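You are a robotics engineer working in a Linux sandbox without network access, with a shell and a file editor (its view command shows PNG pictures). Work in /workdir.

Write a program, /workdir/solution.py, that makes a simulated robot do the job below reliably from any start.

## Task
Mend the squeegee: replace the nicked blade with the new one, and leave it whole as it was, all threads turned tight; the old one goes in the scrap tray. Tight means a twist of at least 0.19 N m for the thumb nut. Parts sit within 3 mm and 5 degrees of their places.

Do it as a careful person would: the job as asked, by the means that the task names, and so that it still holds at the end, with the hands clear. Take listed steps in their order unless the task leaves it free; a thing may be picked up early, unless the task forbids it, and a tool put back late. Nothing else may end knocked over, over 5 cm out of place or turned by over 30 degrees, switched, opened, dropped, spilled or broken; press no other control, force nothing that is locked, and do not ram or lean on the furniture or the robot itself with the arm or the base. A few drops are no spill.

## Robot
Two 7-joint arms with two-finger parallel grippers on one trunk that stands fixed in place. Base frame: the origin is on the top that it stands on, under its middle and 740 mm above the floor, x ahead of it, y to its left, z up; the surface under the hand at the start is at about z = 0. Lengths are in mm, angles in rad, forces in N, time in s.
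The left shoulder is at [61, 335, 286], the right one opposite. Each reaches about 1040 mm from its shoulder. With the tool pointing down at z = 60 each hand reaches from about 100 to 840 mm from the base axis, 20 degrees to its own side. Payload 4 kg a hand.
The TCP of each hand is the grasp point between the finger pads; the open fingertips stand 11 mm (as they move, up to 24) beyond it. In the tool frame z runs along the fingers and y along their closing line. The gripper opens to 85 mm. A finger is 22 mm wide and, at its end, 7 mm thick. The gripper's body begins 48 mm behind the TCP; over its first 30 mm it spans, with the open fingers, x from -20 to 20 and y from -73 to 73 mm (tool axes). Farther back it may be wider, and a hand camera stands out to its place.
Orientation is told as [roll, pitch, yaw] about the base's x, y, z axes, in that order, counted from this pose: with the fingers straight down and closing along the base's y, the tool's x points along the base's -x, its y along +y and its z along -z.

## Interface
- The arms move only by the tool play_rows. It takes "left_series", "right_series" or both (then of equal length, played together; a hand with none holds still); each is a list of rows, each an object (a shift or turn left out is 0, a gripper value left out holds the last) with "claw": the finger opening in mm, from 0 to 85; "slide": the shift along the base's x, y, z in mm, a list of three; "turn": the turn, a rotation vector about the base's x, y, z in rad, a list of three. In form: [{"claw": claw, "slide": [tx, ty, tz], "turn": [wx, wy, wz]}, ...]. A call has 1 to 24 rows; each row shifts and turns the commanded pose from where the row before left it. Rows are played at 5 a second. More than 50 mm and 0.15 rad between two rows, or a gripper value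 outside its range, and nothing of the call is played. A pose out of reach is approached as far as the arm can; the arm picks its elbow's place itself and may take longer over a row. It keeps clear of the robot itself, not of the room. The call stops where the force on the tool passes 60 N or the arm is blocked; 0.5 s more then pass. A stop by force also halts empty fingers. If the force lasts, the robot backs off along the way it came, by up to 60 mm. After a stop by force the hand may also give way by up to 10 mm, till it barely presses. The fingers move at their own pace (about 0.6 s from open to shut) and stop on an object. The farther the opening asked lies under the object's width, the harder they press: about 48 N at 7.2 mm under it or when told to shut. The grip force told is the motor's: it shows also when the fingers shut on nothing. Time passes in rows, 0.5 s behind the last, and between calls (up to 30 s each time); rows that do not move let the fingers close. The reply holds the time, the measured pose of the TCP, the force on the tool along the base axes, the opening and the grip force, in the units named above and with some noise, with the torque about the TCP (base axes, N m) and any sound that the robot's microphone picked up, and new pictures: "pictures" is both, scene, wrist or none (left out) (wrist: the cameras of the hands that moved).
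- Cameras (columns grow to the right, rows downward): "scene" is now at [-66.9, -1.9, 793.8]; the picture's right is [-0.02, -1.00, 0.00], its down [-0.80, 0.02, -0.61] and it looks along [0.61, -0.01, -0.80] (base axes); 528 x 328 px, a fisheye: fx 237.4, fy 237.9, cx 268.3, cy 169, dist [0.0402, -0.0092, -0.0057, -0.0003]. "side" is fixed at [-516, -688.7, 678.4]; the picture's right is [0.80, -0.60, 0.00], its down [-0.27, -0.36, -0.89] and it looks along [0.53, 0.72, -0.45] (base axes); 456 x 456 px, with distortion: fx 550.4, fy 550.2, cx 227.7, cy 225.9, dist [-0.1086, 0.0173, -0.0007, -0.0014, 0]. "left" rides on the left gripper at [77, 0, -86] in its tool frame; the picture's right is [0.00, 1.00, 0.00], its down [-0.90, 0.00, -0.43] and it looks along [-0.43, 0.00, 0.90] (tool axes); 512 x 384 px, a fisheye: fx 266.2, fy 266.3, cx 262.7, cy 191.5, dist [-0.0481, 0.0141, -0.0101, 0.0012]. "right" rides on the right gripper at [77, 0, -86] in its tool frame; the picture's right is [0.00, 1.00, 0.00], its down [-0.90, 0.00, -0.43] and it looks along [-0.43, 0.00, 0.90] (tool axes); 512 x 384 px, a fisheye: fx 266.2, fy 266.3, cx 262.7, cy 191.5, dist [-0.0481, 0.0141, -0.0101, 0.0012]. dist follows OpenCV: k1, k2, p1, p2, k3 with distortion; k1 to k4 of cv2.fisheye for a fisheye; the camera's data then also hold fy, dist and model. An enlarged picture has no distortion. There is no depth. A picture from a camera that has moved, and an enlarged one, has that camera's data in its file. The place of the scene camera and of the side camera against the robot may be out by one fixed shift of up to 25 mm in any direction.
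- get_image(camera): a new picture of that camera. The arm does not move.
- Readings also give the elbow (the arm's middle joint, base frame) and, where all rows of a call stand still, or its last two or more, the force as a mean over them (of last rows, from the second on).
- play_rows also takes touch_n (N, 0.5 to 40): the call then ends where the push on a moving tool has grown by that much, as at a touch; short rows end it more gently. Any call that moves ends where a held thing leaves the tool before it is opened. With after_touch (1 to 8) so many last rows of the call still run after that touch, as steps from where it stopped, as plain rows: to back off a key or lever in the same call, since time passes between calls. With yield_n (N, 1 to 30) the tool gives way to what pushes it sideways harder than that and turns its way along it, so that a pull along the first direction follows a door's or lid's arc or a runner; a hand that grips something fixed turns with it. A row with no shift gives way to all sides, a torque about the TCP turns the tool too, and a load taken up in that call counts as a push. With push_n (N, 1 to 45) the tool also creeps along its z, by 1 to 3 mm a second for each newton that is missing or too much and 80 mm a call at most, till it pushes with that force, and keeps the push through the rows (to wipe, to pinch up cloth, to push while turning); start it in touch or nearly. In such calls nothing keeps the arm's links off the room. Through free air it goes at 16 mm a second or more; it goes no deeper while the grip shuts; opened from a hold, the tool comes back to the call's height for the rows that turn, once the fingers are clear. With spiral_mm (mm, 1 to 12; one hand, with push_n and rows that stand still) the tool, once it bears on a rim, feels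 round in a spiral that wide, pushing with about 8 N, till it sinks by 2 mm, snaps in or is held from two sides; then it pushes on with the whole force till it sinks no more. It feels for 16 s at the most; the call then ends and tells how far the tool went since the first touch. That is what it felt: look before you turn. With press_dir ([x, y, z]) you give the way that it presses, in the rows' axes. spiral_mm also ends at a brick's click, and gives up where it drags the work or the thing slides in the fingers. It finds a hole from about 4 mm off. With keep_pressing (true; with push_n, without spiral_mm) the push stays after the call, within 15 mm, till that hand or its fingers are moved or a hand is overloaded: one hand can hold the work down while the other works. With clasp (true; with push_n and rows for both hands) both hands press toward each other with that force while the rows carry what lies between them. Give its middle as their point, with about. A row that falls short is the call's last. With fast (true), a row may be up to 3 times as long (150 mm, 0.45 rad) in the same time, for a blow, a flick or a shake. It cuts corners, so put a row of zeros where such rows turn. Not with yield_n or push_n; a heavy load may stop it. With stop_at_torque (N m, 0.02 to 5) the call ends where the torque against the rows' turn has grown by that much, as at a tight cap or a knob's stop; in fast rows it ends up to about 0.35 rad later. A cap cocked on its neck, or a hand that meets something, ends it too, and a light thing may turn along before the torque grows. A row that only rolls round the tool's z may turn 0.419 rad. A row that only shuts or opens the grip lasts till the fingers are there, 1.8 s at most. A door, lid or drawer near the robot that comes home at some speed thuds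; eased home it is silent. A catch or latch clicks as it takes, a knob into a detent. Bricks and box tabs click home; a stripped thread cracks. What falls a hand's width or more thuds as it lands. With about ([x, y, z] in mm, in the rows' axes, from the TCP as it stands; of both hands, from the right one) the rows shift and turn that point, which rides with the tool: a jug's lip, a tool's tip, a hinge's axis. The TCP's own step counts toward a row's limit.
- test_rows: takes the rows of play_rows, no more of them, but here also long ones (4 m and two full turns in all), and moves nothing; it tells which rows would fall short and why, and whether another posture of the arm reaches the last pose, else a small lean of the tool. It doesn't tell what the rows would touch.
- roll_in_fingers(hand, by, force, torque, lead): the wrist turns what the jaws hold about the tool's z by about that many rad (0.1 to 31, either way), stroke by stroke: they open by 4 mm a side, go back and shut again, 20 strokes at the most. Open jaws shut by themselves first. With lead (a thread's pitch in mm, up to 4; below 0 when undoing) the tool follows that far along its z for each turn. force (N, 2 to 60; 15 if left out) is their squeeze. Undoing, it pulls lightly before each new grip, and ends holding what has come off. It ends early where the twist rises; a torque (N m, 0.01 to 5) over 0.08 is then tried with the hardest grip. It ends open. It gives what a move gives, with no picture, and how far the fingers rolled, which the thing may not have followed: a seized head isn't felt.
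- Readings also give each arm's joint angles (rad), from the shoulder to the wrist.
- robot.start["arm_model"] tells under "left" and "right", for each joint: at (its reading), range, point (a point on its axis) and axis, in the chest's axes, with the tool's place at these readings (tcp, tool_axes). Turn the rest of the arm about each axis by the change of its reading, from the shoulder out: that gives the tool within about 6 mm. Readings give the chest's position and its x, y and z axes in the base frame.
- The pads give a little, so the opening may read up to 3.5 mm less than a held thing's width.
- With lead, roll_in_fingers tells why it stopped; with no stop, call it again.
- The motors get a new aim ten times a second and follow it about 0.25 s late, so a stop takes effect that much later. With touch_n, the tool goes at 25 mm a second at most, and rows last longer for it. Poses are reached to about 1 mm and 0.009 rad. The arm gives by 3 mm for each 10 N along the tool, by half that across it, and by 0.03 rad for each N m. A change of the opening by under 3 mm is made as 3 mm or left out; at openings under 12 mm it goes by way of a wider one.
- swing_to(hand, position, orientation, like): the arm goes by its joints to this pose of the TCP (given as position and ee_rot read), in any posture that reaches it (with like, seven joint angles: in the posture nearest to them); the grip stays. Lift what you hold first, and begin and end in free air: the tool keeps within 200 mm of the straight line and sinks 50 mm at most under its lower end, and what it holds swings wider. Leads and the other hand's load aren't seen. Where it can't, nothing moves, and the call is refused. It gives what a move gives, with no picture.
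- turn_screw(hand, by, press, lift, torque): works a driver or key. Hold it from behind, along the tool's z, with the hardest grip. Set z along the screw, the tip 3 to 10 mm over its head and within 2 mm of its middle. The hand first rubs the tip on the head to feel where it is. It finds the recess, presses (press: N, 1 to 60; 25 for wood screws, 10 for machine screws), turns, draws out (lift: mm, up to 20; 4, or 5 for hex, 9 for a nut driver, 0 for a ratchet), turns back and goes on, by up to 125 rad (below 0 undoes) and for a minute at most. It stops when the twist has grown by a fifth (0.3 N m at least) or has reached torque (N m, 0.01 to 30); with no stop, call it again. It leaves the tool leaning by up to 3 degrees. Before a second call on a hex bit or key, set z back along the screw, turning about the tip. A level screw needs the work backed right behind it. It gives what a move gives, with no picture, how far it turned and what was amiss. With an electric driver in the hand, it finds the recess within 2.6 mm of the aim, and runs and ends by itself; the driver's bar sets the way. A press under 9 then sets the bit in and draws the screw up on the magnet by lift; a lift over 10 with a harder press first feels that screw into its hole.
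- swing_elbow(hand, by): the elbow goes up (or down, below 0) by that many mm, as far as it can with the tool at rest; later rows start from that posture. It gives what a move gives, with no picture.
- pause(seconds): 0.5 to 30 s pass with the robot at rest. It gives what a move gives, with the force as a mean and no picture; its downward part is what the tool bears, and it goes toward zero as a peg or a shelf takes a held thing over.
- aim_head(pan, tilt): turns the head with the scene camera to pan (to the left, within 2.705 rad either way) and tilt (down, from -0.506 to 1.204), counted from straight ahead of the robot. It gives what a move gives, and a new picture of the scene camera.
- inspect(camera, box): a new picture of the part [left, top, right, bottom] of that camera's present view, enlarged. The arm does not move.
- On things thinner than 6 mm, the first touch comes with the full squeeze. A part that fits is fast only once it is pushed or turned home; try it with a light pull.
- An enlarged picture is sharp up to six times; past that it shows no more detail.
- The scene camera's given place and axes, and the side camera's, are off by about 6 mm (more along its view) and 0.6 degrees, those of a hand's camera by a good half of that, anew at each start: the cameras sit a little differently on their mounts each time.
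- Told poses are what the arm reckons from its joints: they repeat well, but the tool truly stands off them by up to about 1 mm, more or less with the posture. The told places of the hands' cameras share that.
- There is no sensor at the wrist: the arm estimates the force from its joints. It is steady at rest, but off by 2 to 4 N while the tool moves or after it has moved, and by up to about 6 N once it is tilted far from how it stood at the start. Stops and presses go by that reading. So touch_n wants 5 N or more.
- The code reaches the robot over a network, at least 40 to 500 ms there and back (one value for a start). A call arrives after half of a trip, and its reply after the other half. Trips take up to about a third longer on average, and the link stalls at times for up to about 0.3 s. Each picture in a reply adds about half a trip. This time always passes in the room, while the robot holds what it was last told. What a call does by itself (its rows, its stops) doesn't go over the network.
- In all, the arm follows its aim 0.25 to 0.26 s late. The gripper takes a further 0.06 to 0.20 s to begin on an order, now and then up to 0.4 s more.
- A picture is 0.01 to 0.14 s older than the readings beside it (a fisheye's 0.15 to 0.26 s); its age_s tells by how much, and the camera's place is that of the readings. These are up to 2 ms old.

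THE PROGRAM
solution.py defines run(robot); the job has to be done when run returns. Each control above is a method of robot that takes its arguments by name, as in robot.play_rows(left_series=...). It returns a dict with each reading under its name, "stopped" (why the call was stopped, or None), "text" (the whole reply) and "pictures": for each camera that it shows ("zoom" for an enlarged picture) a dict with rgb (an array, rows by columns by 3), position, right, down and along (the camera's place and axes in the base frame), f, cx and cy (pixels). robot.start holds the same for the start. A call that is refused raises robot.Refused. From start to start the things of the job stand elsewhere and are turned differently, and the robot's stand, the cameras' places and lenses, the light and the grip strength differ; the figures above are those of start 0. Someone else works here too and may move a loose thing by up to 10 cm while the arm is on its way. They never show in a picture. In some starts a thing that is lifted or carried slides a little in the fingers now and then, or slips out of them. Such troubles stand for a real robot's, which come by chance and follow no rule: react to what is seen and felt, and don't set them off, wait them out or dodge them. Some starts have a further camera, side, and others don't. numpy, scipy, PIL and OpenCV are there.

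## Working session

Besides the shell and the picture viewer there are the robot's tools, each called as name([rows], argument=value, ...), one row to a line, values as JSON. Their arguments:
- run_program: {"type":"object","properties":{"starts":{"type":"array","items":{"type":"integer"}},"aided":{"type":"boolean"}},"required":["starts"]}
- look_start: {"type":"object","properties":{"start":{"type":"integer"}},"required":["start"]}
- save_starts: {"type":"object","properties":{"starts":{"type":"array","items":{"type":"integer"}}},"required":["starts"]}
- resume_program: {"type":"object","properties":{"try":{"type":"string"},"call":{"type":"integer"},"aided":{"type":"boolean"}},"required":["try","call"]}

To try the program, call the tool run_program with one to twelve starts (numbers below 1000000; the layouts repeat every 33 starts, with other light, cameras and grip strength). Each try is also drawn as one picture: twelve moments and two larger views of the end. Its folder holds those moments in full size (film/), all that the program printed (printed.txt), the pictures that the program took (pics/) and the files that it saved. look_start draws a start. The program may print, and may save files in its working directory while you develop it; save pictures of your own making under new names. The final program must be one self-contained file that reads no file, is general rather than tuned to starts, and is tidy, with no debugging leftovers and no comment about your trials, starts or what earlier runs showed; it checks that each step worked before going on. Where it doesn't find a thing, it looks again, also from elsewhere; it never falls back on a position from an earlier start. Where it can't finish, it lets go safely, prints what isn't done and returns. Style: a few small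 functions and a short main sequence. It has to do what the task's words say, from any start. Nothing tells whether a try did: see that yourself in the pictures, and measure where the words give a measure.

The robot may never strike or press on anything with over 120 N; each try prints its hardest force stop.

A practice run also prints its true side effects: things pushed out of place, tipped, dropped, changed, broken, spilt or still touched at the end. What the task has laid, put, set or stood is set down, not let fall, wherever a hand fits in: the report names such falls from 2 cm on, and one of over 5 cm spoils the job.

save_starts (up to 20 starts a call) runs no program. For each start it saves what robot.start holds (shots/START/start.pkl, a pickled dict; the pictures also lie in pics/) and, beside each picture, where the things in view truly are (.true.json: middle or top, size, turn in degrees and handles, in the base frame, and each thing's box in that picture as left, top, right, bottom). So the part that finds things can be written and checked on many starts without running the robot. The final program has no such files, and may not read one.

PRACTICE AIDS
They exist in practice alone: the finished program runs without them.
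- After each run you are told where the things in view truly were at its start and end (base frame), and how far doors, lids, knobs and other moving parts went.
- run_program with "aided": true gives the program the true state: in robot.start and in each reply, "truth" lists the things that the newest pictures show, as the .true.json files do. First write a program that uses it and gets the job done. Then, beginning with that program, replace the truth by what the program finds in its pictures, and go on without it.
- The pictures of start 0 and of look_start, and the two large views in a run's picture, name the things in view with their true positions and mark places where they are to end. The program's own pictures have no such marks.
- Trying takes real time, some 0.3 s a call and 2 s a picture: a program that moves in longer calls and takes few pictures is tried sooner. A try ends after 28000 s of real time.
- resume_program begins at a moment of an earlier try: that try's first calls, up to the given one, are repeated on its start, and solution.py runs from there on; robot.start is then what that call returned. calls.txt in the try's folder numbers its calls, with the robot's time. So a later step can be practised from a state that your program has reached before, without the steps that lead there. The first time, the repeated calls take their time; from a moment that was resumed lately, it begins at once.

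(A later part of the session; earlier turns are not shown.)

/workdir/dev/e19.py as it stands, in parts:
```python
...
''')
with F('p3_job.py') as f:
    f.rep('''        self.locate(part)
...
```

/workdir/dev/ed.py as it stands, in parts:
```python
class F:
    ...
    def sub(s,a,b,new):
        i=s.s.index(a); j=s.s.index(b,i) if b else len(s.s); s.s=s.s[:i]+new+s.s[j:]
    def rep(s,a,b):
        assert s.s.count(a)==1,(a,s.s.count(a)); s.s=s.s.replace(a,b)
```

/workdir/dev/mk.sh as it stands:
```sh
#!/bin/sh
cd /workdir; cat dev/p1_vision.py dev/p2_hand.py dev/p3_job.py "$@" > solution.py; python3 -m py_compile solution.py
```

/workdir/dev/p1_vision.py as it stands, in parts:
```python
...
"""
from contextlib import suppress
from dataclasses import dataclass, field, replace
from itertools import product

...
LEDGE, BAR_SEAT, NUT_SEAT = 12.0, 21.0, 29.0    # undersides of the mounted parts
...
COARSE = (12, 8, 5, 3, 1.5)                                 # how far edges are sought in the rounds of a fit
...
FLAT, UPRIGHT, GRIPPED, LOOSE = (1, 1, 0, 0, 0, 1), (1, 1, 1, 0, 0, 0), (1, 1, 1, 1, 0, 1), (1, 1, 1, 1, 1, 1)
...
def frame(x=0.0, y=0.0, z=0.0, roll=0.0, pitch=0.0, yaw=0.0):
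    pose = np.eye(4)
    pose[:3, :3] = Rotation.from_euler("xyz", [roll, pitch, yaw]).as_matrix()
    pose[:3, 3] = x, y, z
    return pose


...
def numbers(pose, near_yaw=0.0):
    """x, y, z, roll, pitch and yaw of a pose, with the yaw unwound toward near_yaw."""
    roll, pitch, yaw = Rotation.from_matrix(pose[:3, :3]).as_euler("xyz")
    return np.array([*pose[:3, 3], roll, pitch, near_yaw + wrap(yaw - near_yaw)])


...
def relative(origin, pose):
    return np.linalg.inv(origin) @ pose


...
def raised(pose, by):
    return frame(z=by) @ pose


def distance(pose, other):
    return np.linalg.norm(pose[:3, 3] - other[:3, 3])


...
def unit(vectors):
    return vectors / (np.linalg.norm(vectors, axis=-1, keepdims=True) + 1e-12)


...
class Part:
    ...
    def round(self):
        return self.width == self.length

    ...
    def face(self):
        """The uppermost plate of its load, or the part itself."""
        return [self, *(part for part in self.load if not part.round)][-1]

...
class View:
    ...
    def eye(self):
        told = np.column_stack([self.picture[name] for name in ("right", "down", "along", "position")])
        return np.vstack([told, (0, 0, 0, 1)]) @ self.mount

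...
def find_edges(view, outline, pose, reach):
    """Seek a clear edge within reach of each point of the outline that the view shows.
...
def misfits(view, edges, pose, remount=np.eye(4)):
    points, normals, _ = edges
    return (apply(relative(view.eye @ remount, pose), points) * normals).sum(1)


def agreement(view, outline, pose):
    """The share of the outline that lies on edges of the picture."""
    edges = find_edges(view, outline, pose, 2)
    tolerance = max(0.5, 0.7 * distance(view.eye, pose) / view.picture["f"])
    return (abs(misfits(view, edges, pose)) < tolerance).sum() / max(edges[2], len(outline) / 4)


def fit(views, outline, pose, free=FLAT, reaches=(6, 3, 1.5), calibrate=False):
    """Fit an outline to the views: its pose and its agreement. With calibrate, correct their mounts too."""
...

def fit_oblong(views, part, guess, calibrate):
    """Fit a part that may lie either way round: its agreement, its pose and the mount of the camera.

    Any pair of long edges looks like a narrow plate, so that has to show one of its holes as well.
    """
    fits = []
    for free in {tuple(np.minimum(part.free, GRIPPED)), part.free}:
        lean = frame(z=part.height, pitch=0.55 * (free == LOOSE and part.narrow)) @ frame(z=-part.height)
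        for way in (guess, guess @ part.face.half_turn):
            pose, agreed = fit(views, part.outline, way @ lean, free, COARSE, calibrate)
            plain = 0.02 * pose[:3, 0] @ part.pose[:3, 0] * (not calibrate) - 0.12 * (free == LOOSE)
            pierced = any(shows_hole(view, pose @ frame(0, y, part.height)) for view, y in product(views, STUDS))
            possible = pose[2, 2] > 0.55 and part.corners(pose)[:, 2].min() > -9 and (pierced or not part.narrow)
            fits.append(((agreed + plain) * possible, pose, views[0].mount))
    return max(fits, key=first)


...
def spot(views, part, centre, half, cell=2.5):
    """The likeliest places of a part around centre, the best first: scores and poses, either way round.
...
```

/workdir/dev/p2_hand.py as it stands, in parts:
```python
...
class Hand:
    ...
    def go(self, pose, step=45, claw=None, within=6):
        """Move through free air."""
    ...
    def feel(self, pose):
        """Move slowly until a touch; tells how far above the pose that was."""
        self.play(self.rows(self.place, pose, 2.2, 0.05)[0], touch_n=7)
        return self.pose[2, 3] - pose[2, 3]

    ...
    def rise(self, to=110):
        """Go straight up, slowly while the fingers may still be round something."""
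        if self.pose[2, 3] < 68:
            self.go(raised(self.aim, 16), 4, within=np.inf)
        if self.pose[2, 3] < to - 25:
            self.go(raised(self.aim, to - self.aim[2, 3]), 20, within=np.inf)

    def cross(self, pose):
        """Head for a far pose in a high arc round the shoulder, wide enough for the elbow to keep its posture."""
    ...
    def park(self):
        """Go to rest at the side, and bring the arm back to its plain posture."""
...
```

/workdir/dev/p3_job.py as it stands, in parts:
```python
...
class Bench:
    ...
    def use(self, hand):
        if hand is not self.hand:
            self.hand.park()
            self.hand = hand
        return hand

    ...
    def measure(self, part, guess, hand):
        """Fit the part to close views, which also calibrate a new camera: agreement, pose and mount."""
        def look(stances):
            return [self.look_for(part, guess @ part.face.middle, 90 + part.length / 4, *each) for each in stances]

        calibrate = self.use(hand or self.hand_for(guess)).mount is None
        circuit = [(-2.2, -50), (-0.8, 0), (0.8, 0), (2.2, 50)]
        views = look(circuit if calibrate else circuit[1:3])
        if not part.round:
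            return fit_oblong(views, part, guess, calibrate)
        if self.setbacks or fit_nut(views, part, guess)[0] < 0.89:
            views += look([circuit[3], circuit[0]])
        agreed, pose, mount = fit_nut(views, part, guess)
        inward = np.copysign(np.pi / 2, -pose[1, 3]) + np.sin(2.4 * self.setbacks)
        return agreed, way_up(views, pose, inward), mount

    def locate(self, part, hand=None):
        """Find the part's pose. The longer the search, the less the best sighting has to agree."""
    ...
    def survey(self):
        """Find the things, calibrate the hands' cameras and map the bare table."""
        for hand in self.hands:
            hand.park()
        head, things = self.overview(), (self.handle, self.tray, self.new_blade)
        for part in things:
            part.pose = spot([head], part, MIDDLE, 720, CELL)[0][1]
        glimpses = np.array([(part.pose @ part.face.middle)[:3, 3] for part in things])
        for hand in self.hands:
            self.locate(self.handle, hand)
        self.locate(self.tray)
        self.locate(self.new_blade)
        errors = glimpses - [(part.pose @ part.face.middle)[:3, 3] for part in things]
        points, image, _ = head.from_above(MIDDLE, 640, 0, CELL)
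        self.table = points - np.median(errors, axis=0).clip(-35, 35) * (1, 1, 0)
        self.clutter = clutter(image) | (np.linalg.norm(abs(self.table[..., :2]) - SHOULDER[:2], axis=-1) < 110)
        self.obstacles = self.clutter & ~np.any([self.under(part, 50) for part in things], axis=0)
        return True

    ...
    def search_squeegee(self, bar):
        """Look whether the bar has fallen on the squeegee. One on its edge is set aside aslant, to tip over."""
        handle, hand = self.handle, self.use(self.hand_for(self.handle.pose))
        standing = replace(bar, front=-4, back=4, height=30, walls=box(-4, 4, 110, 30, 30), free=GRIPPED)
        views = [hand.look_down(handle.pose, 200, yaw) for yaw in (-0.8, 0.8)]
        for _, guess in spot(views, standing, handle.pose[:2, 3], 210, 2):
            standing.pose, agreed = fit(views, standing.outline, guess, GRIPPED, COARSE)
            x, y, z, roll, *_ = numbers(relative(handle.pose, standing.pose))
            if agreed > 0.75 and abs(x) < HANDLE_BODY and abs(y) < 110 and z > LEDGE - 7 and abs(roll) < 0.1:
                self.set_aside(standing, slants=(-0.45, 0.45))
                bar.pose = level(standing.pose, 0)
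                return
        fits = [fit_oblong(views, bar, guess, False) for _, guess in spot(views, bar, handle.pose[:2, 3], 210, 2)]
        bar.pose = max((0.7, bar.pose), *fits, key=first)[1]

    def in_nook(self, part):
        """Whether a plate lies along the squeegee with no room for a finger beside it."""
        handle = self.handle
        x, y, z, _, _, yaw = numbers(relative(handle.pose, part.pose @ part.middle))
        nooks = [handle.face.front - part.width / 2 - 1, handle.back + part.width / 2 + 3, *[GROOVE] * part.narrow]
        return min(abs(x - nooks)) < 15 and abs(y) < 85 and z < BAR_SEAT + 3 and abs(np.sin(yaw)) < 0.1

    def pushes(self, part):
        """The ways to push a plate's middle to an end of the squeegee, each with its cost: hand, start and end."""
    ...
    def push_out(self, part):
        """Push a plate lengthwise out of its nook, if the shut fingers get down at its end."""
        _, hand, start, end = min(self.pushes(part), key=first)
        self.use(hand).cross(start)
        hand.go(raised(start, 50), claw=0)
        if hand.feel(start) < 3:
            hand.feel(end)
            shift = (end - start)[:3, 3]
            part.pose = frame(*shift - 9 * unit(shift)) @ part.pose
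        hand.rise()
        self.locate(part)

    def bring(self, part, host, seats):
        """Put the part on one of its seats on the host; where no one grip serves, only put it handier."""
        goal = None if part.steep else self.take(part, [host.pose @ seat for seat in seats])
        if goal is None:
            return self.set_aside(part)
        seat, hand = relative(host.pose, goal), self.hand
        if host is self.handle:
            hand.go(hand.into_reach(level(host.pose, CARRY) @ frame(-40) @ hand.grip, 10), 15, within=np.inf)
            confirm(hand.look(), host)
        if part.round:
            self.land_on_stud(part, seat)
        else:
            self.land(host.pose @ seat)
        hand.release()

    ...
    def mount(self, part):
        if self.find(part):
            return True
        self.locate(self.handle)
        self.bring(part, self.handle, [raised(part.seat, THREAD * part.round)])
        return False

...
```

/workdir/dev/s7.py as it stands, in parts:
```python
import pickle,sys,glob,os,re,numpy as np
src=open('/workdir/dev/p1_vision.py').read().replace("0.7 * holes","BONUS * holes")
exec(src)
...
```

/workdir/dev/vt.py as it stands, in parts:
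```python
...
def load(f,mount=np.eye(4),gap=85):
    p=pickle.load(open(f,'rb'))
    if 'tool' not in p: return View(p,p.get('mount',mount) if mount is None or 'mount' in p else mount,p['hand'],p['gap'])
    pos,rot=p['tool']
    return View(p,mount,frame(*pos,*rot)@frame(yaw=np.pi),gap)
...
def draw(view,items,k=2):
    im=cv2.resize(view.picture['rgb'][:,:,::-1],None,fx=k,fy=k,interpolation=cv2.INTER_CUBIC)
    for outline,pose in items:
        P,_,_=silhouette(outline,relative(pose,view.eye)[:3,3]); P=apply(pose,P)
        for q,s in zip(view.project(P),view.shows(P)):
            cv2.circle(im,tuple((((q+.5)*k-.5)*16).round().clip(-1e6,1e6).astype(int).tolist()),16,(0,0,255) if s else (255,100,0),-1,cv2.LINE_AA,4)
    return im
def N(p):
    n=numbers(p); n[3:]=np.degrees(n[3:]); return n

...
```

```bash
cd /workdir; nproc; cat > dev/c2.py <<'E'
from vt import *
import os
out=[]
for f in sorted(glob.glob('/workdir/runs/*/m0[0-3]*.pkl')):
    m=pickle.load(open(f,'rb'))
    if m['part']=='handle' and len(m['views'])==4 and len(m['result'])==3:
        out.append((f,m['result'][0],distance(m['guess'],m['result'][1]),N(m['result'][2])))
print(len(out))
q=np.array([o[1] for o in out]); print(np.sort(q)[:25])
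M=np.array([o[3] for o in out if o[1]>0.85]); print(M.std(0),abs(M).max(0))
for o in out:
    if o[1]<0.88: print(o[0][14:],'%.2f %.1f'%o[1:3],o[3])
pickle.dump([o[0] for o in out],open('/tmp/cals.pkl','wb'))
E
cd dev; python3 c2.py
```

```text
2
378
[0.27 0.32 0.33 0.37 0.37 0.37 0.38 0.39 0.39 0.39 0.4  0.4  0.41 0.41 0.42 0.43 0.43 0.44 0.44 0.44 0.45 0.45 0.45 0.45 0.45]
[2.48 2.89 5.56 0.23 0.22 0.26] [ 8.73 12.79 23.01  0.69  0.69  0.8 ]
019_start10/m002.pkl 0.59 8.5 [19.67 -6.71 -6.03 -1.29 -5.63  9.04]
019_start13/m002.pkl 0.51 7.0 [ 2.64 -4.69  2.45 -0.45 -0.65 -0.11]
019_start15/m002.pkl 0.43 8.9 [ 1.74  1.38  2.16  0.17 -0.2  -0.04]
019_start16/m002.pkl 0.33 9.9 [-9.37 26.62 -1.62  4.92  4.02 -6.3 ]
019_start17/m002.pkl 0.41 7.9 [-9.38 -6.68  1.24 -0.45  0.82  4.89]
019_start9/m002.pkl 0.37 10.7 [11.87  0.74  5.14 -0.52 -6.11 16.16]
022_start17/m002.pkl 0.39 8.1 [ -6.34 -17.51  -3.35  -3.54   1.07   4.15]
022_start20/m002.pkl 0.44 2.7 [-7.59 33.96  0.61  8.59  0.63  4.58]
022_start21/m002.pkl 0.45 5.1 [ 27.48 -12.54  -4.14  -3.23  -7.1    8.54]
022_start23/m002.pkl 0.47 8.8 [-1.16  4.98  3.99  0.72  0.05 -0.02]
022_start26/m002.pkl 0.52 12.5 [-18.62   3.36  -4.15  -0.61   8.   -19.06]
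023_start35/m002.pkl 0.45 9.9 [ 3.5   0.64 -0.86  0.63 -0.68  1.29]
023_start41/m002.pkl 0.46 7.0 [-17.82  52.18  -8.98  10.81   4.15  -0.2 ]
023_start71/m002.pkl 0.44 7.2 [-1.03 -1.46  0.4  -0.08  0.22 -0.04]
023_start84/m002.pkl 0.56 2.5 [ -9.29   6.91   1.68   0.2    5.71 -11.68]
024_start129/m002.pkl 0.27 2.4 [36.98 -8.99  0.93 -1.26 -8.73 -5.24]
024_start63/m002.pkl 0.37 14.7 [-12.16   4.07   4.74   0.45   6.82 -15.77]
024_start66/m002.pkl 0.32 5.2 [ 24.52 -17.3    1.74  -4.27  -7.09   7.  ]
024_start80/m002.pkl 0.39 6.7 [ -0.22   5.57 -17.    -0.48   0.16  -0.1 ]
024_start86/m002.pkl 0.37 9.4 [ 0.24  0.69 -3.88  0.34 -1.32  2.34]
024_start96/m002.pkl 0.45 14.6 [ 0.92  1.3   0.78  0.21 -0.13 -0.06]
026_start63/m002.pkl 0.38 13.9 [-12.87   2.7    3.66   0.12   6.67 -14.63]
026_start66/m002.pkl 0.42 4.7 [36.03  0.07  1.64  0.56 -9.91  8.39]
026_start80/m002.pkl 0.40 6.8 [ -0.87   7.36 -16.67  -0.13   0.24  -0.05]
028_start80/m010.pkl 0.46 11.9 [-1.29  1.08 -1.89  0.45  0.99 -2.53]
033_start141/m010.pkl 0.44 5.4 [-4.74  7.82 -0.4   1.11  1.11 -0.53]
033_start141/m017.pkl 0.45 7.5 [-3.25  7.24 -0.53  1.1   0.58  0.34]
035_start215/m010.pkl 0.46 8.6 [ 1.03 -2.68 -1.25 -0.36 -0.41  0.5 ]
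035_start216/m010.pkl 0.41 4.7 [1.91 4.7  4.31 1.01 0.05 0.13]
036_start223/m010.pkl 0.47 8.9 [-2.77  1.9   1.02  0.47  1.12 -2.02]
036_start223/m017.pkl 0.45 8.2 [-3.28  2.55  1.14  0.64  1.21 -2.22]
037_start235/m010.pkl 0.43 9.1 [ 8.93  3.89  1.56  0.61 -2.1   2.92]
037_start235/m017.pkl 0.46 7.5 [ 5.29  1.7   0.98  0.24 -1.1   2.09]
037_start245/m010.pkl 0.45 5.7 [ 1.6   3.1  -0.05  0.28 -0.42  0.42]
037_start245/m017.pkl 0.40 3.7 [-0.91  3.14  0.96  0.34  0.28 -0.89]
047_start9/m002.pkl 0.87 0.6 [-1.23  0.51  4.73 -0.41  0.18  0.14]
047_start9/m006.pkl 0.87 0.5 [ 1.87 -0.39  7.74  0.08  0.19 -0.15]
051_start3/m004.pkl 0.86 0.5 [ 4.56 -0.34  5.68 -0.18 -0.09 -0.26]
052_start16/m004.pkl 0.83 0.7 [-0.86  1.52 -5.39 -0.06  0.37 -0.57]
052_start16/m008.pkl 0.84 0.7 [ 2.17 -0.36 -1.91 -0.26  0.15  0.02]
053_start110/m004.pkl 0.88 1.4 [ 2.39 -1.55 -0.13 -0.07 -0.09 -0.2 ]
053_start110/m008.pkl 0.85 0.8 [1.1  0.6  8.67 0.1  0.11 0.11]
055_start24/m004.pkl 0.76 2.7 [ 3.92  3.76  1.97  0.25 -0.14 -0.11]
055_start24/m008.pkl 0.76 0.9 [-0.1   0.9  -0.93 -0.6  -0.25  0.07]
056_start16/m004.pkl 0.76 0.5 [-0.62  1.36 -5.46 -0.09  0.23 -0.4 ]
056_start16/m008.pkl 0.81 1.2 [ 2.14 -1.03 -2.14 -0.36  0.19 -0.08]
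057_start3/m004.pkl 0.75 1.1 [ 4.8   0.48  5.95  0.04 -0.24  0.52]
057_start3/m008.pkl 0.72 0.8 [-4.77  3.63  0.48 -0.29  0.5  -0.23]
070_start31/m004.pkl 0.39 9.7 [-4.35 -6.87 -4.4  -2.19 -0.29 10.85]
070_start31/m011.pkl 0.62 12.5 [24.03 10.67  1.91 -1.46 -8.59 19.47]
070_start31/m017.pkl 0.57 8.9 [10.94  3.29 -1.73 -0.64 -5.29 12.36]
070_start31/m023.pkl 0.45 9.4 [ 6.71  8.46  0.55  0.7  -0.58  0.3 ]
```

```bash
cd /workdir; cat > dev/c3.py <<'E'
from vt import *
import p1_vision as P
from multiprocessing import Pool
def fit2(views, outline, pose, free, reaches, cal):
    scale = np.tile([1, 1, 1, 0.01, 0.01, 0.01], 2) * np.r_[free, cal]
    def residuals(change, soft):
        shift, remount = (frame(*half) for half in (change * scale).reshape(2, 6))
        gaps = np.concatenate([misfits(*pair, pose @ shift, remount) for pair in pairs])
        return np.r_[change / 20, soft * np.sign(gaps) * np.sqrt(np.log1p((gaps / soft) ** 2))]
    for reach in reaches:
        pairs = [(view, find_edges(view, outline, pose, reach)) for view in views]
        change = least_squares(residuals, np.zeros(12), args=(reach / 5,), xtol=1e-3).x * scale
        pose = pose @ frame(*change[:6])
        for view in views: view.mount = view.mount @ frame(*change[6:])
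    return pose, np.mean([agreement(view, outline, pose) for view in views])
Z=[0]*6
V={'A':[(COARSE,LOOSE)],
   'T':[(COARSE[:3],UPRIGHT),(COARSE[2:],LOOSE)],
   'Z':[(COARSE[:2],Z),(COARSE[1:],LOOSE)],
   'ZT':[((16,12),Z),(COARSE[:3],UPRIGHT),(COARSE[2:],LOOSE)]}
def job(f):
    m=pickle.load(open(f,'rb')); d=f.rsplit('/',1)[0]
    vs=[load(f'{d}/v{i:03d}.pkl') for i in m['views']]
    rng=np.random.default_rng(abs(hash(f))%1000); T=m['result'][1]; out=[]
    for r in (10,16):
        a=rng.uniform(0,6.3); g=T@frame(r*np.cos(a),r*np.sin(a),yaw=rng.uniform(-.05,.05)); row=[]
        for k,st in V.items():
            for v in vs: v.mount=np.eye(4)
            p=g
            for reaches,cal in st: p,q=fit2(vs,whole,p,FLAT,reaches,cal)
            row.append(q>m['result'][0]-0.05 and distance(p,T)<1)
        out.append(row)
    return out
if __name__=='__main__':
    fs=[f for f in pickle.load(open('/tmp/cals.pkl','rb')) if int(f[14:17])>=45 and pickle.load(open(f,'rb'))['result'][0]>0.88]
    print(len(fs)); t=time.time()
    with Pool(2) as p: R=np.array(p.map(job,fs[-60:]))
    print(list(V),R.mean(0),time.time()-t)
E
cd dev; OMP_NUM_THREADS=1 OPENBLAS_NUM_THREADS=1 python3 c3.py
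```

```text
58
['A', 'T', 'Z', 'ZT'] [[0.88 0.88 0.88 0.88]
 [0.29 0.33 0.52 0.72]] 180.86811566352844
```

```bash
cd /workdir; cat > dev/c4.py <<'E'
from vt import *
d='/workdir/runs/070_start31'
M=frame(3.5,5,-.4,*np.radians([-.14,.2,.33]))
for ids in ((2,3),(9,10),(15,16)):
    vs=[load(f'{d}/v{i:03d}.pkl') for i in ids]
    for mm in (np.eye(4),M):
        for v in vs: v.mount=mm
        print([('%.2f'%s,N(p)[[0,1,5]]) for w in (vs,vs[:1],vs[1:]) for s,p in spot(w,handle,(128,73),250)])
vs=[load(f'{d}/v{i:03d}.pkl') for i in (2,3)]
cv2.imwrite('/tmp/a.png',np.hstack([draw(v,[(whole,frame(123.5,63.7,yaw=np.radians(-13.2)))])[100:600,200:850] for v in vs]))
E
cd dev; python3 c4.py
```

```text
[('0.99', array([135.7 ,  61.14, -12.  ])), ('1.32', array([135.89,  63.3 , -14.  ])), ('0.99', array([131.33,  64.62, -12.  ]))]
[('1.14', array([125.58,  63.3 , -14.  ])), ('1.32', array([125.58,  63.3 , -14.  ])), ('1.14', array([125.58,  63.3 , -14.  ]))]
[('1.15', array([135.7 ,  61.14, -12.  ])), ('1.22', array([138.31,  62.7 , -14.  ])), ('1.15', array([130.81,  62.18, -12.  ]))]
[('1.09', array([125.58,  63.3 , -14.  ])), ('1.24', array([128.01,  62.69, -14.  ])), ('1.09', array([124.36,  68.75, -14.  ]))]
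[('1.13', array([135.28,  60.88, -14.  ])), ('1.21', array([135.28,  60.88, -14.  ])), ('1.13', array([131.65,  56.63, -14.  ]))]
[('1.25', array([125.58,  63.3 , -14.  ])), ('1.28', array([125.58,  63.3 , -14.  ])), ('1.25', array([124.98,  60.87, -14.  ]))]
```

View /tmp/a.png

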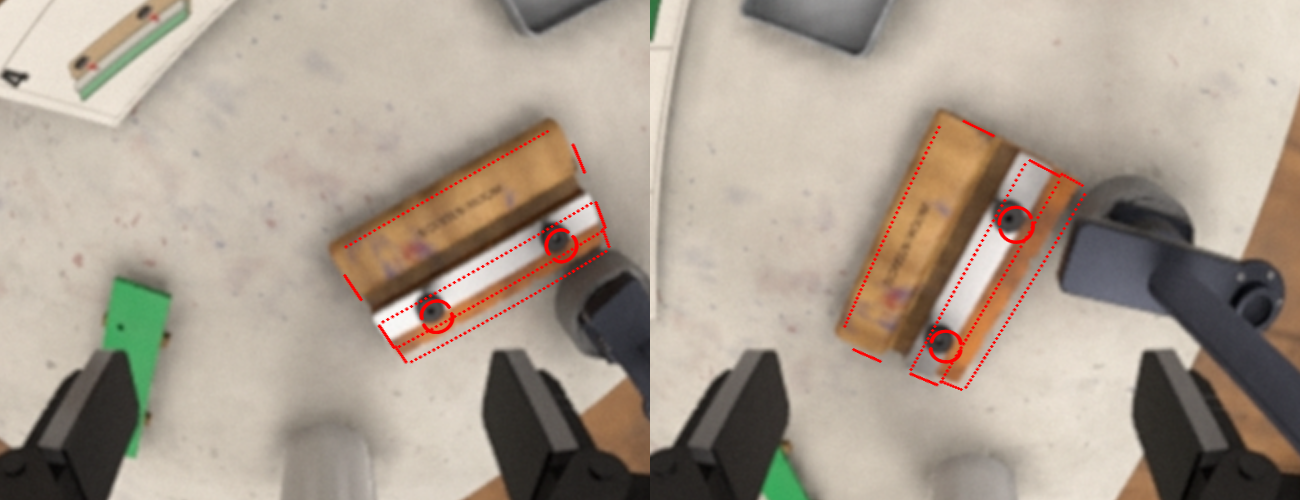

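```bash
cd /workdir; cat > dev/c5.py <<'E'
from c3 import *
def job(f):
    m=pickle.load(open(f,'rb')); d=f.rsplit('/',1)[0]
    vs=[load(f'{d}/v{i:03d}.pkl') for i in m['views']]
    rng=np.random.default_rng(abs(hash(f))%1000); T=m['result'][1]; out=[]
    for x,y in ((8,0),(-8,0),(12,0),(-12,0),(0,12),(0,-12),(0,20),(6,12)):
        g=T@frame(x,y,yaw=rng.uniform(-.03,.03)); row=[]
        for k in ('A','ZT'):
            for v in vs: v.mount=np.eye(4)
            p=g
            for reaches,cal in V[k]: p,q=fit2(vs,whole,p,FLAT,reaches,cal)
            row.append(q>m['result'][0]-0.05 and distance(p,T)<1)
        out.append(row)
    return out
if __name__=='__main__':
    fs=[f for f in pickle.load(open('/tmp/cals.pkl','rb')) if int(f[14:17])>=45 and pickle.load(open(f,'rb'))['result'][0]>0.88]
    E=[]
    for f in fs:
        m=pickle.load(open(f,'rb')); E.append(np.r_[int(f[14:17]),relative(m['result'][1],m['guess'])[:2,3]])
    E=np.array(E); print(np.sort(np.hypot(E[:,1],E[:,2]))[-15:], E[E[:,0]>=66].round().tolist())
    t=time.time()
    with Pool(2) as p: R=np.array(p.map(job,fs[-24:]))
    print(R.mean(0).T,time.time()-t)
E
cd dev; OMP_NUM_THREADS=1 OPENBLAS_NUM_THREADS=1 python3 c5.py
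```

```text
[ 5.38  5.5   5.78  5.87  6.06  6.2   6.25  6.71  6.72  7.24  7.26  7.29  7.97  8.28 10.37] [[67.0, -2.0, -5.0], [67.0, 3.0, 2.0], [67.0, -0.0, -0.0], [67.0, -5.0, 2.0], [67.0, 4.0, 3.0], [67.0, -7.0, 1.0], [67.0, 6.0, 6.0], [67.0, 1.0, 7.0], [67.0, 0.0, -7.0], [67.0, -0.0, 0.0], [67.0, -0.0, -0.0], [67.0, -0.0, 7.0], [67.0, 3.0, -1.0], [67.0, -3.0, 2.0], [67.0, 1.0, 2.0], [67.0, 1.0, 2.0], [70.0, 3.0, -5.0], [70.0, -5.0, -1.0], [70.0, 3.0, -0.0], [70.0, 2.0, 8.0], [70.0, 6.0, 2.0], [70.0, 3.0, 4.0], [70.0, -2.0, -5.0], [70.0, 3.0, 0.0], [70.0, -7.0, -8.0], [70.0, 6.0, -0.0], [70.0, -5.0, 3.0]]
[[1.   1.   0.71 0.96 1.   1.   0.   0.92]
 [1.   1.   1.   1.   1.   1.   0.   1.  ]] 142.7379822731018
```

```bash
cd /workdir; cat > dev/c6.py <<'E'
from c3 import *
S=(1,1,1,.05,.05,.05)
V={'S':[(COARSE,S)],
   'V1':[((22,16,12),Z),(COARSE,LOOSE)],
   'V2':[((22,16,12),Z),(COARSE,S)],
   'V3':[((25,25,16),Z),(COARSE,S)],
   'V4':[((25,18,*COARSE),(.3,.3,.3,.05,.05,.05))]}
def job(f):
    m=pickle.load(open(f,'rb')); d=f.rsplit('/',1)[0]
    vs=[load(f'{d}/v{i:03d}.pkl') for i in m['views']]
    rng=np.random.default_rng(abs(hash(f))%1000); T=m['result'][1]; out=[]; Q=m['result'][0]
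    if '070_start31' in f: T=frame(123.5,63.8,yaw=np.radians(-13.3)); Q=.96
    for r in (12,16,21):
        a=rng.uniform(0,6.3); g=T@frame(r*np.cos(a),r*np.sin(a),yaw=rng.uniform(-.05,.05)); row=[]
        if '070_start31' in f and r==12: g=m['guess']
        for k,st in V.items():
            for v in vs: v.mount=np.eye(4)
            p=g
            for reaches,cal in st: p,q=fit2(vs,whole,p,FLAT,reaches,cal)
            row.append(q>Q-0.05 and distance(p,T)<1)
        out.append(row)
    if '070_start31' in f: print(np.int8(out).tolist())
    return out
if __name__=='__main__':
    fs=[f for f in pickle.load(open('/tmp/cals.pkl','rb')) if int(f[14:17])>=45 and pickle.load(open(f,'rb'))['result'][0]>0.88]
    t=time.time()
    with Pool(2) as p: R=np.array(p.map(job,fs[-30:]+[f'/workdir/runs/070_start31/m{n:03d}.pkl' for n in (4,11,17)]))
    print(list(V)); print(R.mean(0),time.time()-t)
E
cd dev; OMP_NUM_THREADS=1 OPENBLAS_NUM_THREADS=1 python3 c6.py
```

```text
[[1, 1, 1, 1, 1], [1, 1, 1, 1, 1], [0, 0, 0, 0, 0]]
[[0, 1, 1, 1, 1], [0, 1, 1, 1, 1], [0, 0, 0, 1, 0]]
[[0, 1, 1, 1, 1], [0, 1, 1, 1, 1], [0, 1, 1, 1, 1]]
[[0, 1, 1, 1, 1], [0, 1, 1, 1, 1], [0, 0, 0, 1, 0]]
['S', 'V1', 'V2', 'V3', 'V4']
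[[0.73 0.91 0.91 0.91 0.91]
 [0.18 0.88 0.88 0.88 0.85]
 [0.   0.33 0.33 0.52 0.21]] 297.10351037979126
```

```bash
cd /workdir/runs; grep -n "INJECT\|TROUBLE" 070_start14/log.txt | head -8 | cut -c1-200; n=$(grep -m1 "push_out" 070_start14/log.txt | awk '{print $1}'); ../dev/lg 070_start14 $((n-3)) $((n+25)) "" 200 | head -45; cat ../dev/x8.py
```

```text
432: 344  870.4 !!! INJECT new blade -40 0
435: 345  871.9 !!! TROUBLE bring the new blade is not in the fingers
462: 363  908.8 !!! TROUBLE push_out the right hand did not get there: out of reach
497: 392  952.6 !!! TROUBLE push_out the right hand did not get there: out of reach
513: 404  975.4 !!! TROUBLE measure the right hand did not get there: stopped in row 1 (right hand): the arm was blocked (arm near the robot's body); the commanded pose is now the measured one
564: 433 1019.6 !!! TROUBLE push_out the right hand did not get there: out of reach
587: 442 1039.0 !!! TROUBLE measure the right hand did not get there: stopped in row 9 (right hand): the arm was blocked (arm near the robot's body); the commanded pose is now the measured one
636: 470 1086.8 !!! TROUBLE push_out the right hand did not get there: out of reach
360 . r 12 [177.4,245.5,145.5] [0.002,0.001,-1.398] F [-1.3,-0.1,0] Tz -0.31 gap 85.2 0 
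360 EXTRA play_rows {'right hand out of reach,approached as far as the arm can': 'row 10 (row 10: the arm would meet the other arm; short by 2 mm and 0.14 rad)'}
362 measure new blade [187.4 254.7 0 0 0 -9] None -> (0.85,[185 256 10.5 -0.3 -15.5 -9.5])
362 >> in_nook new blade
362 >> push_out new blade
362 >> pushes new blade
363 . r 4 [182.3,292.3,125.1] [0.004,0,-1.507] F [-0.6,0.2,-0.7] Tz -0.27 gap 0 39.7 
363 EXTRA play_rows {'right hand out of reach,approached as far as the arm can': "row 2 (row 2: the arm would meet the robot's body; short by 31 mm and 0.07 rad)"}
363 !!! TROUBLE push_out the right hand did not get there: out of reach
363 >> recover 
364 . r 3 [182.3,292.8,129.5] [0.004,0,-1.507] F [0.6,0.3,-0.5] Tz -0.29 gap 10.8 0 
364 >> park right
365 . r 11 [182.3,292.5,205.5] [0.004,0,-1.507] F [-0.2,-0.5,0.1] Tz -0.26 gap 10.8 0 
365 EXTRA play_rows {'right hand out of reach,approached as far as the arm can': 'row 4 (row 4: the arm would meet the other arm; short by 4 mm and 0 rad)'}
366 . r 8 [182.3,292.4,206.6] [0.004,0,-1.507] F [-0.5,0.3,-0.1] Tz -0.26 gap 10.8 0.1 
366 EXTRA play_rows {'right hand out of reach,approached as far as the arm can': 'row 1 (row 1: the arm would meet the other arm; short by 17 mm and 0 rad)'}
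367 . r 10 [327.1,-64.9,339.9] [-0.004,0.003,-2.346] F [-0.8,-0.3,-0.3] Tz -0.25 gap 10.8 0.1 
368 . r 5 [433.2,-256.7,339.8] [0,0.002,-2.934] F [0.3,-0.7,-1.1] Tz -0.2 gap 10.8 0 
369 . r 5 [413.7,-476.3,339.8] [-0.007,0,2.757] F [0.4,0.5,0.5] Tz -0.06 gap 10.8 0.1 
370 . r 7 [340,-740.1,339.5] [-0.005,-0.005,2.14] F [-0.6,0.5,-0.9] Tz -0.31 gap 10.8 0 
370 >> mount new blade
370 >> locate new blade
371 . r 7 [414.8,-475,339.6] [0,-0.005,2.759] F [0,-0.4,-0.6] Tz -0.2 gap 10.8 0 
372 . r 5 [433.3,-258.4,340.2] [-0.002,-0.003,-2.936] F [0.3,1.1,-0.1] Tz -0.14 gap 10.8 0.1 
373 . r 5 [327,-61.8,339.6] [0.004,0,-2.342] F [-0.2,1.8,-1.2] Tz -0.25 gap 10.8 0.1 
374 . r 9 [159.7,249.2,143.7] [0.003,-0.002,-2.552] F [-0.2,0.1,0] Tz -0.37 gap 85.2 0 
377 . r 12 [175.8,247.2,144.4] [0.002,0.002,-1.473] F [0.3,0.9,-0.5] Tz -0.27 gap 85.2 0 
377 EXTRA play_rows {'right hand out of reach,approached as far as the arm can': 'row 9 (row 9: the arm would meet the other arm; short by 2 mm and 0.122 rad)'}
379 measure new blade [185 256 10.5 -0.3 -15.5 -9.5] None -> (1.01,[184.9 255.9 10.9 -0 -15.5 -9.6])
380 . r 5 [272.7,232.8,339.3] [-0.002,0,-1.93] F [0,0.8,0] Tz -0.42 gap 85.2 0.1 
383 . r 4 [137.8,266,339] [0,-0.002,-1.7] F [0.3,0.3,-0.2] Tz -0.34 gap 85.2 0.1 
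383 EXTRA play_rows {'right hand out of reach,approached as far as the arm can': 'row 4 (row 4: the arm would meet the other arm; short by 4 mm and 0 rad)'}
385 spot (v064,v065) new blade (185.00,255.95) 250.00 -> ((0.75,[183.5 258.8 0 0 0 -10]),(0.73,[188.8 260.4 13 0 0 -10]),(0.57,[191.7 262.4 28 0 0 -10])) (2.9s)
386 . r 7 [138.2,265.9,339.1] [-0.002,-0.002,-1.7] F [0.3,0.4,-0.2] Tz -0.34 gap 85.2 0.1 
386 EXTRA play_rows {'right hand out of reach,approached as far as the arm can': 'row 1 (row 1: the arm would meet the other arm; short by 28 mm and 0.122 rad)'}

_land=Bench.land; _rng=np.random.default_rng(); _left={'new blade':2,'clamp bar':1}
def _ld(self,goal,tolerance=4):
    h=self.hand; part=h.held
    if _left.get(part.name) and distance(goal,self.handle.pose)<25:
        _left[part.name]-=1
        x,y=(-40,0) if _left[part.name] else (_rng.uniform(-48,-22),_rng.uniform(-25,25))
        if part is self.bar: x=_rng.choice([-60,20])
        h.go(h.into_reach(level(self.handle.pose,CARRY)@frame(x,y)@h.grip,10),15,within=np.inf)
        log('!!! INJECT',part.name,round(x),round(y)); h.play([{'claw':part.width+9},{},{}])
    return _land(self,goal,tolerance)
Bench.land=_ld
_ach=Bench.achieve
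def _a(self,step,*p):
    if step.__name__=='tighten': return False
    r=_ach(self,step,*p); log('ROUND',step.__name__,[q.name for q in p],r,self.setbacks); return r
Bench.achieve=_a
```

```bash
cd /workdir/runs; for s in 378 3 9 16; do echo == $s; n=$(grep -m1 "INJECT" 070_start$s/log.txt | awk '{print $1}'); ../dev/lg 070_start$s $n 9999 "INJECT|measure new|measure handle|push_out|>> grasp|TROUBLE" 120 | sed -E 's/\[[^]]*\] None ->//' | awk '/INJECT clamp/{exit} {print}' | grep -v "measure handle"; done
```

```text
== 378
359 !!! INJECT new blade -40 0
360 !!! TROUBLE bring the new blade is not in the fingers
375 measure new blade  (0.40,[199.6 77.3 9.7 9 -0.1 -37.8])
387 measure new blade  (1.00,[193.5 88 0.4 0 -0 -44])
394 >> grasp right new blade [-13 35 21.2 0 0 90]
405 !!! INJECT new blade -36 18
406 !!! TROUBLE bring the new blade is not in the fingers
422 measure new blade  (0.96,[218 89.4 0.4 0 -0 -41.5])
434 measure new blade  (0.97,[217.9 89 0.5 0.3 0 -41.6])
434 >> push_out new blade
462 measure new blade  (0.98,[266.6 146 0.3 0.3 0 -41.7])
474 measure new blade  (0.99,[266.6 146 0.2 0.2 0 -41.8])
499 >> grasp right new blade [-13 35 21.2 0 0 90]
531 measure new blade  (0.84,[233.2 52 12.7 -0.3 0.1 -41.1])
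543 measure new blade  (0.83,[233.1 51.6 12.6 0 -0 -41.2])
556 >> grasp left clamp bar [0 0 24.8 0 0 -90]
== 3
308 !!! INJECT new blade -40 0
309 !!! TROUBLE bring the new blade is not in the fingers
324 measure new blade  (1.02,[167.1 45.2 0.3 0.1 -0 -20.2])
324 >> push_out new blade
336 measure new blade  (1.01,[131 -46.6 0.7 0.2 -0 -20.1])
343 >> grasp right new blade [-13 -32.1 22.6 0 8.6 90]
354 !!! INJECT new blade -44 13
355 !!! TROUBLE bring the new blade is not in the fingers
371 measure new blade  (0.93,[164.3 56.2 0.2 -0 -0 -20.4])
383 measure new blade  (0.96,[164.4 56.4 0.5 -0.2 -0 -20.4])
383 >> push_out new blade
412 measure new blade  (1.00,[124.9 -41.8 0.2 -0.2 -0 -20.6])
424 measure new blade  (0.99,[125 -41.7 0.2 -0.3 -0 -20.6])
443 >> grasp left new blade [-13 -75 21.2 0 0 -90]
464 measure new blade  (0.85,[201.4 30.2 12.2 -0.3 -0 -20.8])
476 measure new blade  (0.90,[201.7 30.1 12.9 -0.2 -0 -20.7])
493 >> grasp left clamp bar [0 0 24.8 0 0 -90]
502 !!! TROUBLE grasp something is in the fingers' way at the clamp bar
552 >> grasp left clamp bar [0 35 24.8 0 0 -90]
== 9
358 !!! INJECT new blade -40 0
359 !!! TROUBLE bring the new blade is not in the fingers
374 measure new blade  (0.89,[339.2 147.1 0.5 0.1 0 -9.7])
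374 >> push_out new blade
386 measure new blade  (0.96,[356.2 242.6 0.2 0.2 0 -10.2])
393 >> grasp right new blade [-13 35 21.2 0 0 90]
404 !!! INJECT new blade -34 -6
405 !!! TROUBLE bring the new blade is not in the fingers
421 measure new blade  (0.95,[344.7 141.9 0.7 0 -0 -7.2])
433 measure new blade  (0.96,[344.6 142.2 0.6 -0.2 0 -7.1])
433 >> push_out new blade
445 measure new blade  (1.00,[331.9 50.1 0.3 -0 -0 -7.1])
457 measure new blade  (1.01,[331.9 50 0.7 -0 -0 -7.1])
476 >> grasp left new blade [-13 -35 21.2 0 0 -90]
497 measure new blade  (0.88,[380.3 142 12.3 -0.1 0 -7.3])
509 measure new blade  (0.91,[380.2 142.2 12.3 -0.1 -0 -7.4])
522 >> grasp left clamp bar [0 0 24.8 0 0 -90]
== 16
311 !!! INJECT new blade -40 0
312 !!! TROUBLE bring the new blade is not in the fingers
327 measure new blade  (0.69,[269.8 -50.2 -0.3 -0.2 0 -109.3])
339 measure new blade  (0.95,[278.4 -25.5 -0.2 -0.1 0 70.8])
339 >> push_out new blade
351 measure new blade  (0.99,[369.6 -63.6 0.1 -0.1 -0 68.2])
358 >> grasp right new blade [-13 75 21.2 0 0 -90]
369 !!! INJECT new blade -25 21
370 !!! TROUBLE bring the new blade is not in the fingers
386 measure new blade  (0.51,[256.3 -5.9 1.3 -0.9 -0 72.7])
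398 measure new blade  (1.00,[254 -15.8 0.5 0 -0 71.2])
398 >> push_out new blade
410 measure new blade  (1.02,[186.7 6.9 0.6 -0.2 -0 71.1])
422 measure new blade  (1.01,[186.9 6.8 0.4 0.1 -0 71.2])
441 >> grasp left new blade [-13 35 21.2 0 0 -90]
462 measure new blade  (0.93,[291.8 18.8 12.4 -0 -0.3 72.4])
474 measure new blade  (0.92,[291.4 18.8 12.6 -0.5 -0 72.4])
496 >> grasp right clamp bar [0 0 24.8 0 0 -90]
```

```bash
cd /workdir/dev; python3 - <<'E'
from ed import F
with F('p1_vision.py') as f:
    f.rep("from contextlib import suppress\n","from contextlib import suppress\nfrom copy import copy\n")
    f.rep('''def fit_oblong(views, part, guess, calibrate):
    """Fit a part that may lie either way round: its agreement, its pose and the mount of the camera.

    Any pair''','''def fit_with_mount(views, part, guess):
    """Fit a part on the table along with the mount of a new camera: the agreement, the pose and the mount."""
    fits = []
    for way in (guess, guess @ part.face.half_turn):
        fresh = [copy(view) for view in views]
        rough, _ = fit(fresh, part.outline, way, FLAT, (25, 25, 16))
        pose, agreed = fit(fresh, part.outline, rough, FLAT, COARSE, calibrate=True)
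        possible = abs(numbers(fresh[0].mount)[3:]).max() < 0.035
        fits.append((agreed * possible, pose, fresh[0].mount))
    return max(fits, key=first)


def fit_oblong(views, part, guess):
    """The same with a known mount, for a part that may lie either way round and may lean.

    Any pair''')
    f.rep("way @ lean, free, COARSE, calibrate)","way @ lean, free, COARSE)")
    f.rep("part.pose[:3, 0] * (not calibrate) - 0.12","part.pose[:3, 0] - 0.12")
with F('p3_job.py') as f:
    f.rep('''            return fit_oblong(views, part, guess, calibrate)
''','''            return (fit_with_mount if calibrate else fit_oblong)(views, part, guess)
''')
    f.rep("fit_oblong(views, bar, guess, False)","fit_oblong(views, bar, guess)")
    f.rep('''        for hand in self.hands:
            hand.park()
        head, things''','''        for hand in self.hands:
            hand.mount = None
            hand.park()
        head, things''')
    f.rep('''        return min(abs(x - nooks)) < 15 and abs(y) < 85 and z < BAR_SEAT + 3 and abs(np.sin(yaw)) < 0.1
''','''        low = z < (BAR_SEAT + 3 if part.narrow else 4)
        return low and min(abs(x - nooks)) < 15 and abs(y) < 85 and abs(np.sin(yaw)) < 0.1
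''')
    f.sub('''        _, hand, start, end = min(self.pushes(part), key=first)''','''    def bring(''','''        for _, hand, start, end in sorted(self.pushes(part), key=first):
            if self.use(hand).reaches(raised(start, 50), start, end):
                hand.cross(start)
                hand.go(raised(start, 50), claw=0)
                if hand.feel(start) < 3:
                    hand.feel(end)
                    shift = (end - start)[:3, 3]
                    part.pose = frame(*shift - 9 * unit(shift)) @ part.pose
                hand.rise()
                return self.locate(part)

''')
E
cat ed.py; grep -n "def push_out" -A 16 p3_job.py
```

```text
class F:
    def __init__(s,f): s.f='/workdir/dev/'+f; s.s=open(s.f).read()
    def __enter__(s): return s
    def __exit__(s,t,*a):
        if t is None: open(s.f,'w').write(s.s)
    def sub(s,a,b,new):
        i=s.s.index(a); j=s.s.index(b,i) if b else len(s.s); s.s=s.s[:i]+new+s.s[j:]
    def rep(s,a,b):
        assert s.s.count(a)==1,(a,s.s.count(a)); s.s=s.s.replace(a,b)
284:    def push_out(self, part):
285-        """Push a plate lengthwise out of its nook, if the shut fingers get down at its end."""
286-        for _, hand, start, end in sorted(self.pushes(part), key=first):
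287-            if self.use(hand).reaches(raised(start, 50), start, end):
288-                hand.cross(start)
289-                hand.go(raised(start, 50), claw=0)
290-                if hand.feel(start) < 3:
291-                    hand.feel(end)
292-                    shift = (end - start)[:3, 3]
293-                    part.pose = frame(*shift - 9 * unit(shift)) @ part.pose
294-                hand.rise()
295-                return self.locate(part)
296-
297-    def bring(self, part, host, seats):
298-        """Put the part on one of its seats on the host; where no one grip serves, only put it handier."""
299-        goal = None if part.steep else self.take(part, [host.pose @ seat for seat in seats])
300-        if goal is None:
```

```bash
cd /workdir/dev; python3 - <<'E'
from ed import F
with F('p3_job.py') as f:
    f.rep("in sorted(self.pushes(part), key=first):","in sorted(self.pushes(part), key=first)[:4]:")
E
cat > c7.py <<'E'
from vt import *
from multiprocessing import Pool
def job(f):
    m=pickle.load(open(f,'rb')); d=f.rsplit('/',1)[0]
    try: vs=[load(f'{d}/v{i:03d}.pkl') for i in m['views']]
    except FileNotFoundError: return None
    for v in vs: v.mount=np.eye(4)
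    q,p,mt=fit_with_mount(vs,handle,m['guess'])
    return f[14:],m['result'][0],q,distance(p,m['result'][1]),len(m['load'])
if __name__=='__main__':
    fs=[f for f in pickle.load(open('/tmp/cals.pkl','rb')) if int(f[14:17])>=45 or pickle.load(open(f,'rb'))['result'][0]<0.7]
    with Pool(2) as p: R=[r for r in p.map(job,fs) if r]
    print(len(R), 'better', sum(r[2]>r[1]+.2 for r in R))
    for r in R:
        if r[2]<0.85 or r[2]<r[1]-.04: print('%s %.2f %.2f %.1f %d'%r)
E
OMP_NUM_THREADS=1 OPENBLAS_NUM_THREADS=1 python3 c7.py; cd ..; dev/mk.sh; awk 'length>118' solution.py; python3 -m pyflakes solution.py
```

```text
110 better 14
019_start13/m002.pkl 0.51 0.42 19.8 4
019_start15/m002.pkl 0.43 0.43 0.0 4
019_start16/m002.pkl 0.33 0.00 3.0 4
019_start9/m002.pkl 0.37 0.43 5.6 4
023_start35/m002.pkl 0.45 0.44 0.4 4
023_start41/m002.pkl 0.46 0.00 15.0 4
023_start71/m002.pkl 0.44 0.44 0.0 4
024_start129/m002.pkl 0.27 0.45 17.2 4
024_start63/m002.pkl 0.37 0.45 3.4 4
024_start80/m002.pkl 0.39 0.00 2.4 4
024_start86/m002.pkl 0.37 0.00 1.0 4
026_start63/m002.pkl 0.38 0.46 3.3 4
026_start80/m002.pkl 0.40 0.00 2.2 4
028_start80/m010.pkl 0.46 0.00 0.5 4
033_start141/m010.pkl 0.44 0.44 0.1 4
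033_start141/m017.pkl 0.45 0.45 0.1 4
035_start215/m010.pkl 0.46 0.00 2.2 4
035_start216/m010.pkl 0.41 0.42 4.3 4
036_start223/m010.pkl 0.47 0.00 0.2 4
036_start223/m017.pkl 0.45 0.00 0.2 4
037_start235/m010.pkl 0.43 0.33 2.2 4
037_start235/m017.pkl 0.46 0.00 0.1 4
037_start245/m010.pkl 0.45 0.00 1.9 4
037_start245/m017.pkl 0.40 0.39 0.5 4
047_start9/m002.pkl 0.87 0.00 11.9 1
047_start9/m006.pkl 0.87 0.00 10.9 1
051_start3/m004.pkl 0.86 0.45 0.3 1
051_start3/m008.pkl 0.89 0.48 0.1 1
052_start16/m004.pkl 0.83 0.50 0.3 1
052_start16/m008.pkl 0.84 0.53 0.6 1
053_start110/m004.pkl 0.88 0.00 6.4 1
053_start110/m008.pkl 0.85 0.00 4.2 1
055_start24/m004.pkl 0.76 0.45 0.3 1
055_start24/m008.pkl 0.76 0.00 0.9 1
056_start16/m004.pkl 0.76 0.47 0.3 1
056_start16/m008.pkl 0.81 0.48 0.1 1
057_start3/m004.pkl 0.75 0.46 0.4 1
057_start3/m008.pkl 0.72 0.43 0.1 1
059_start3/m004.pkl 0.90 0.45 0.6 1
059_start3/m008.pkl 0.94 0.37 0.8 1
061_start3/m004.pkl 0.88 0.44 0.4 1
061_start3/m008.pkl 0.88 0.43 0.7 1
063_start16/m004.pkl 0.88 0.47 0.9 1
063_start16/m008.pkl 0.93 0.50 1.9 1
070_start31/m023.pkl 0.45 0.44 0.4 4
python3.13: No module named pyflakes
```

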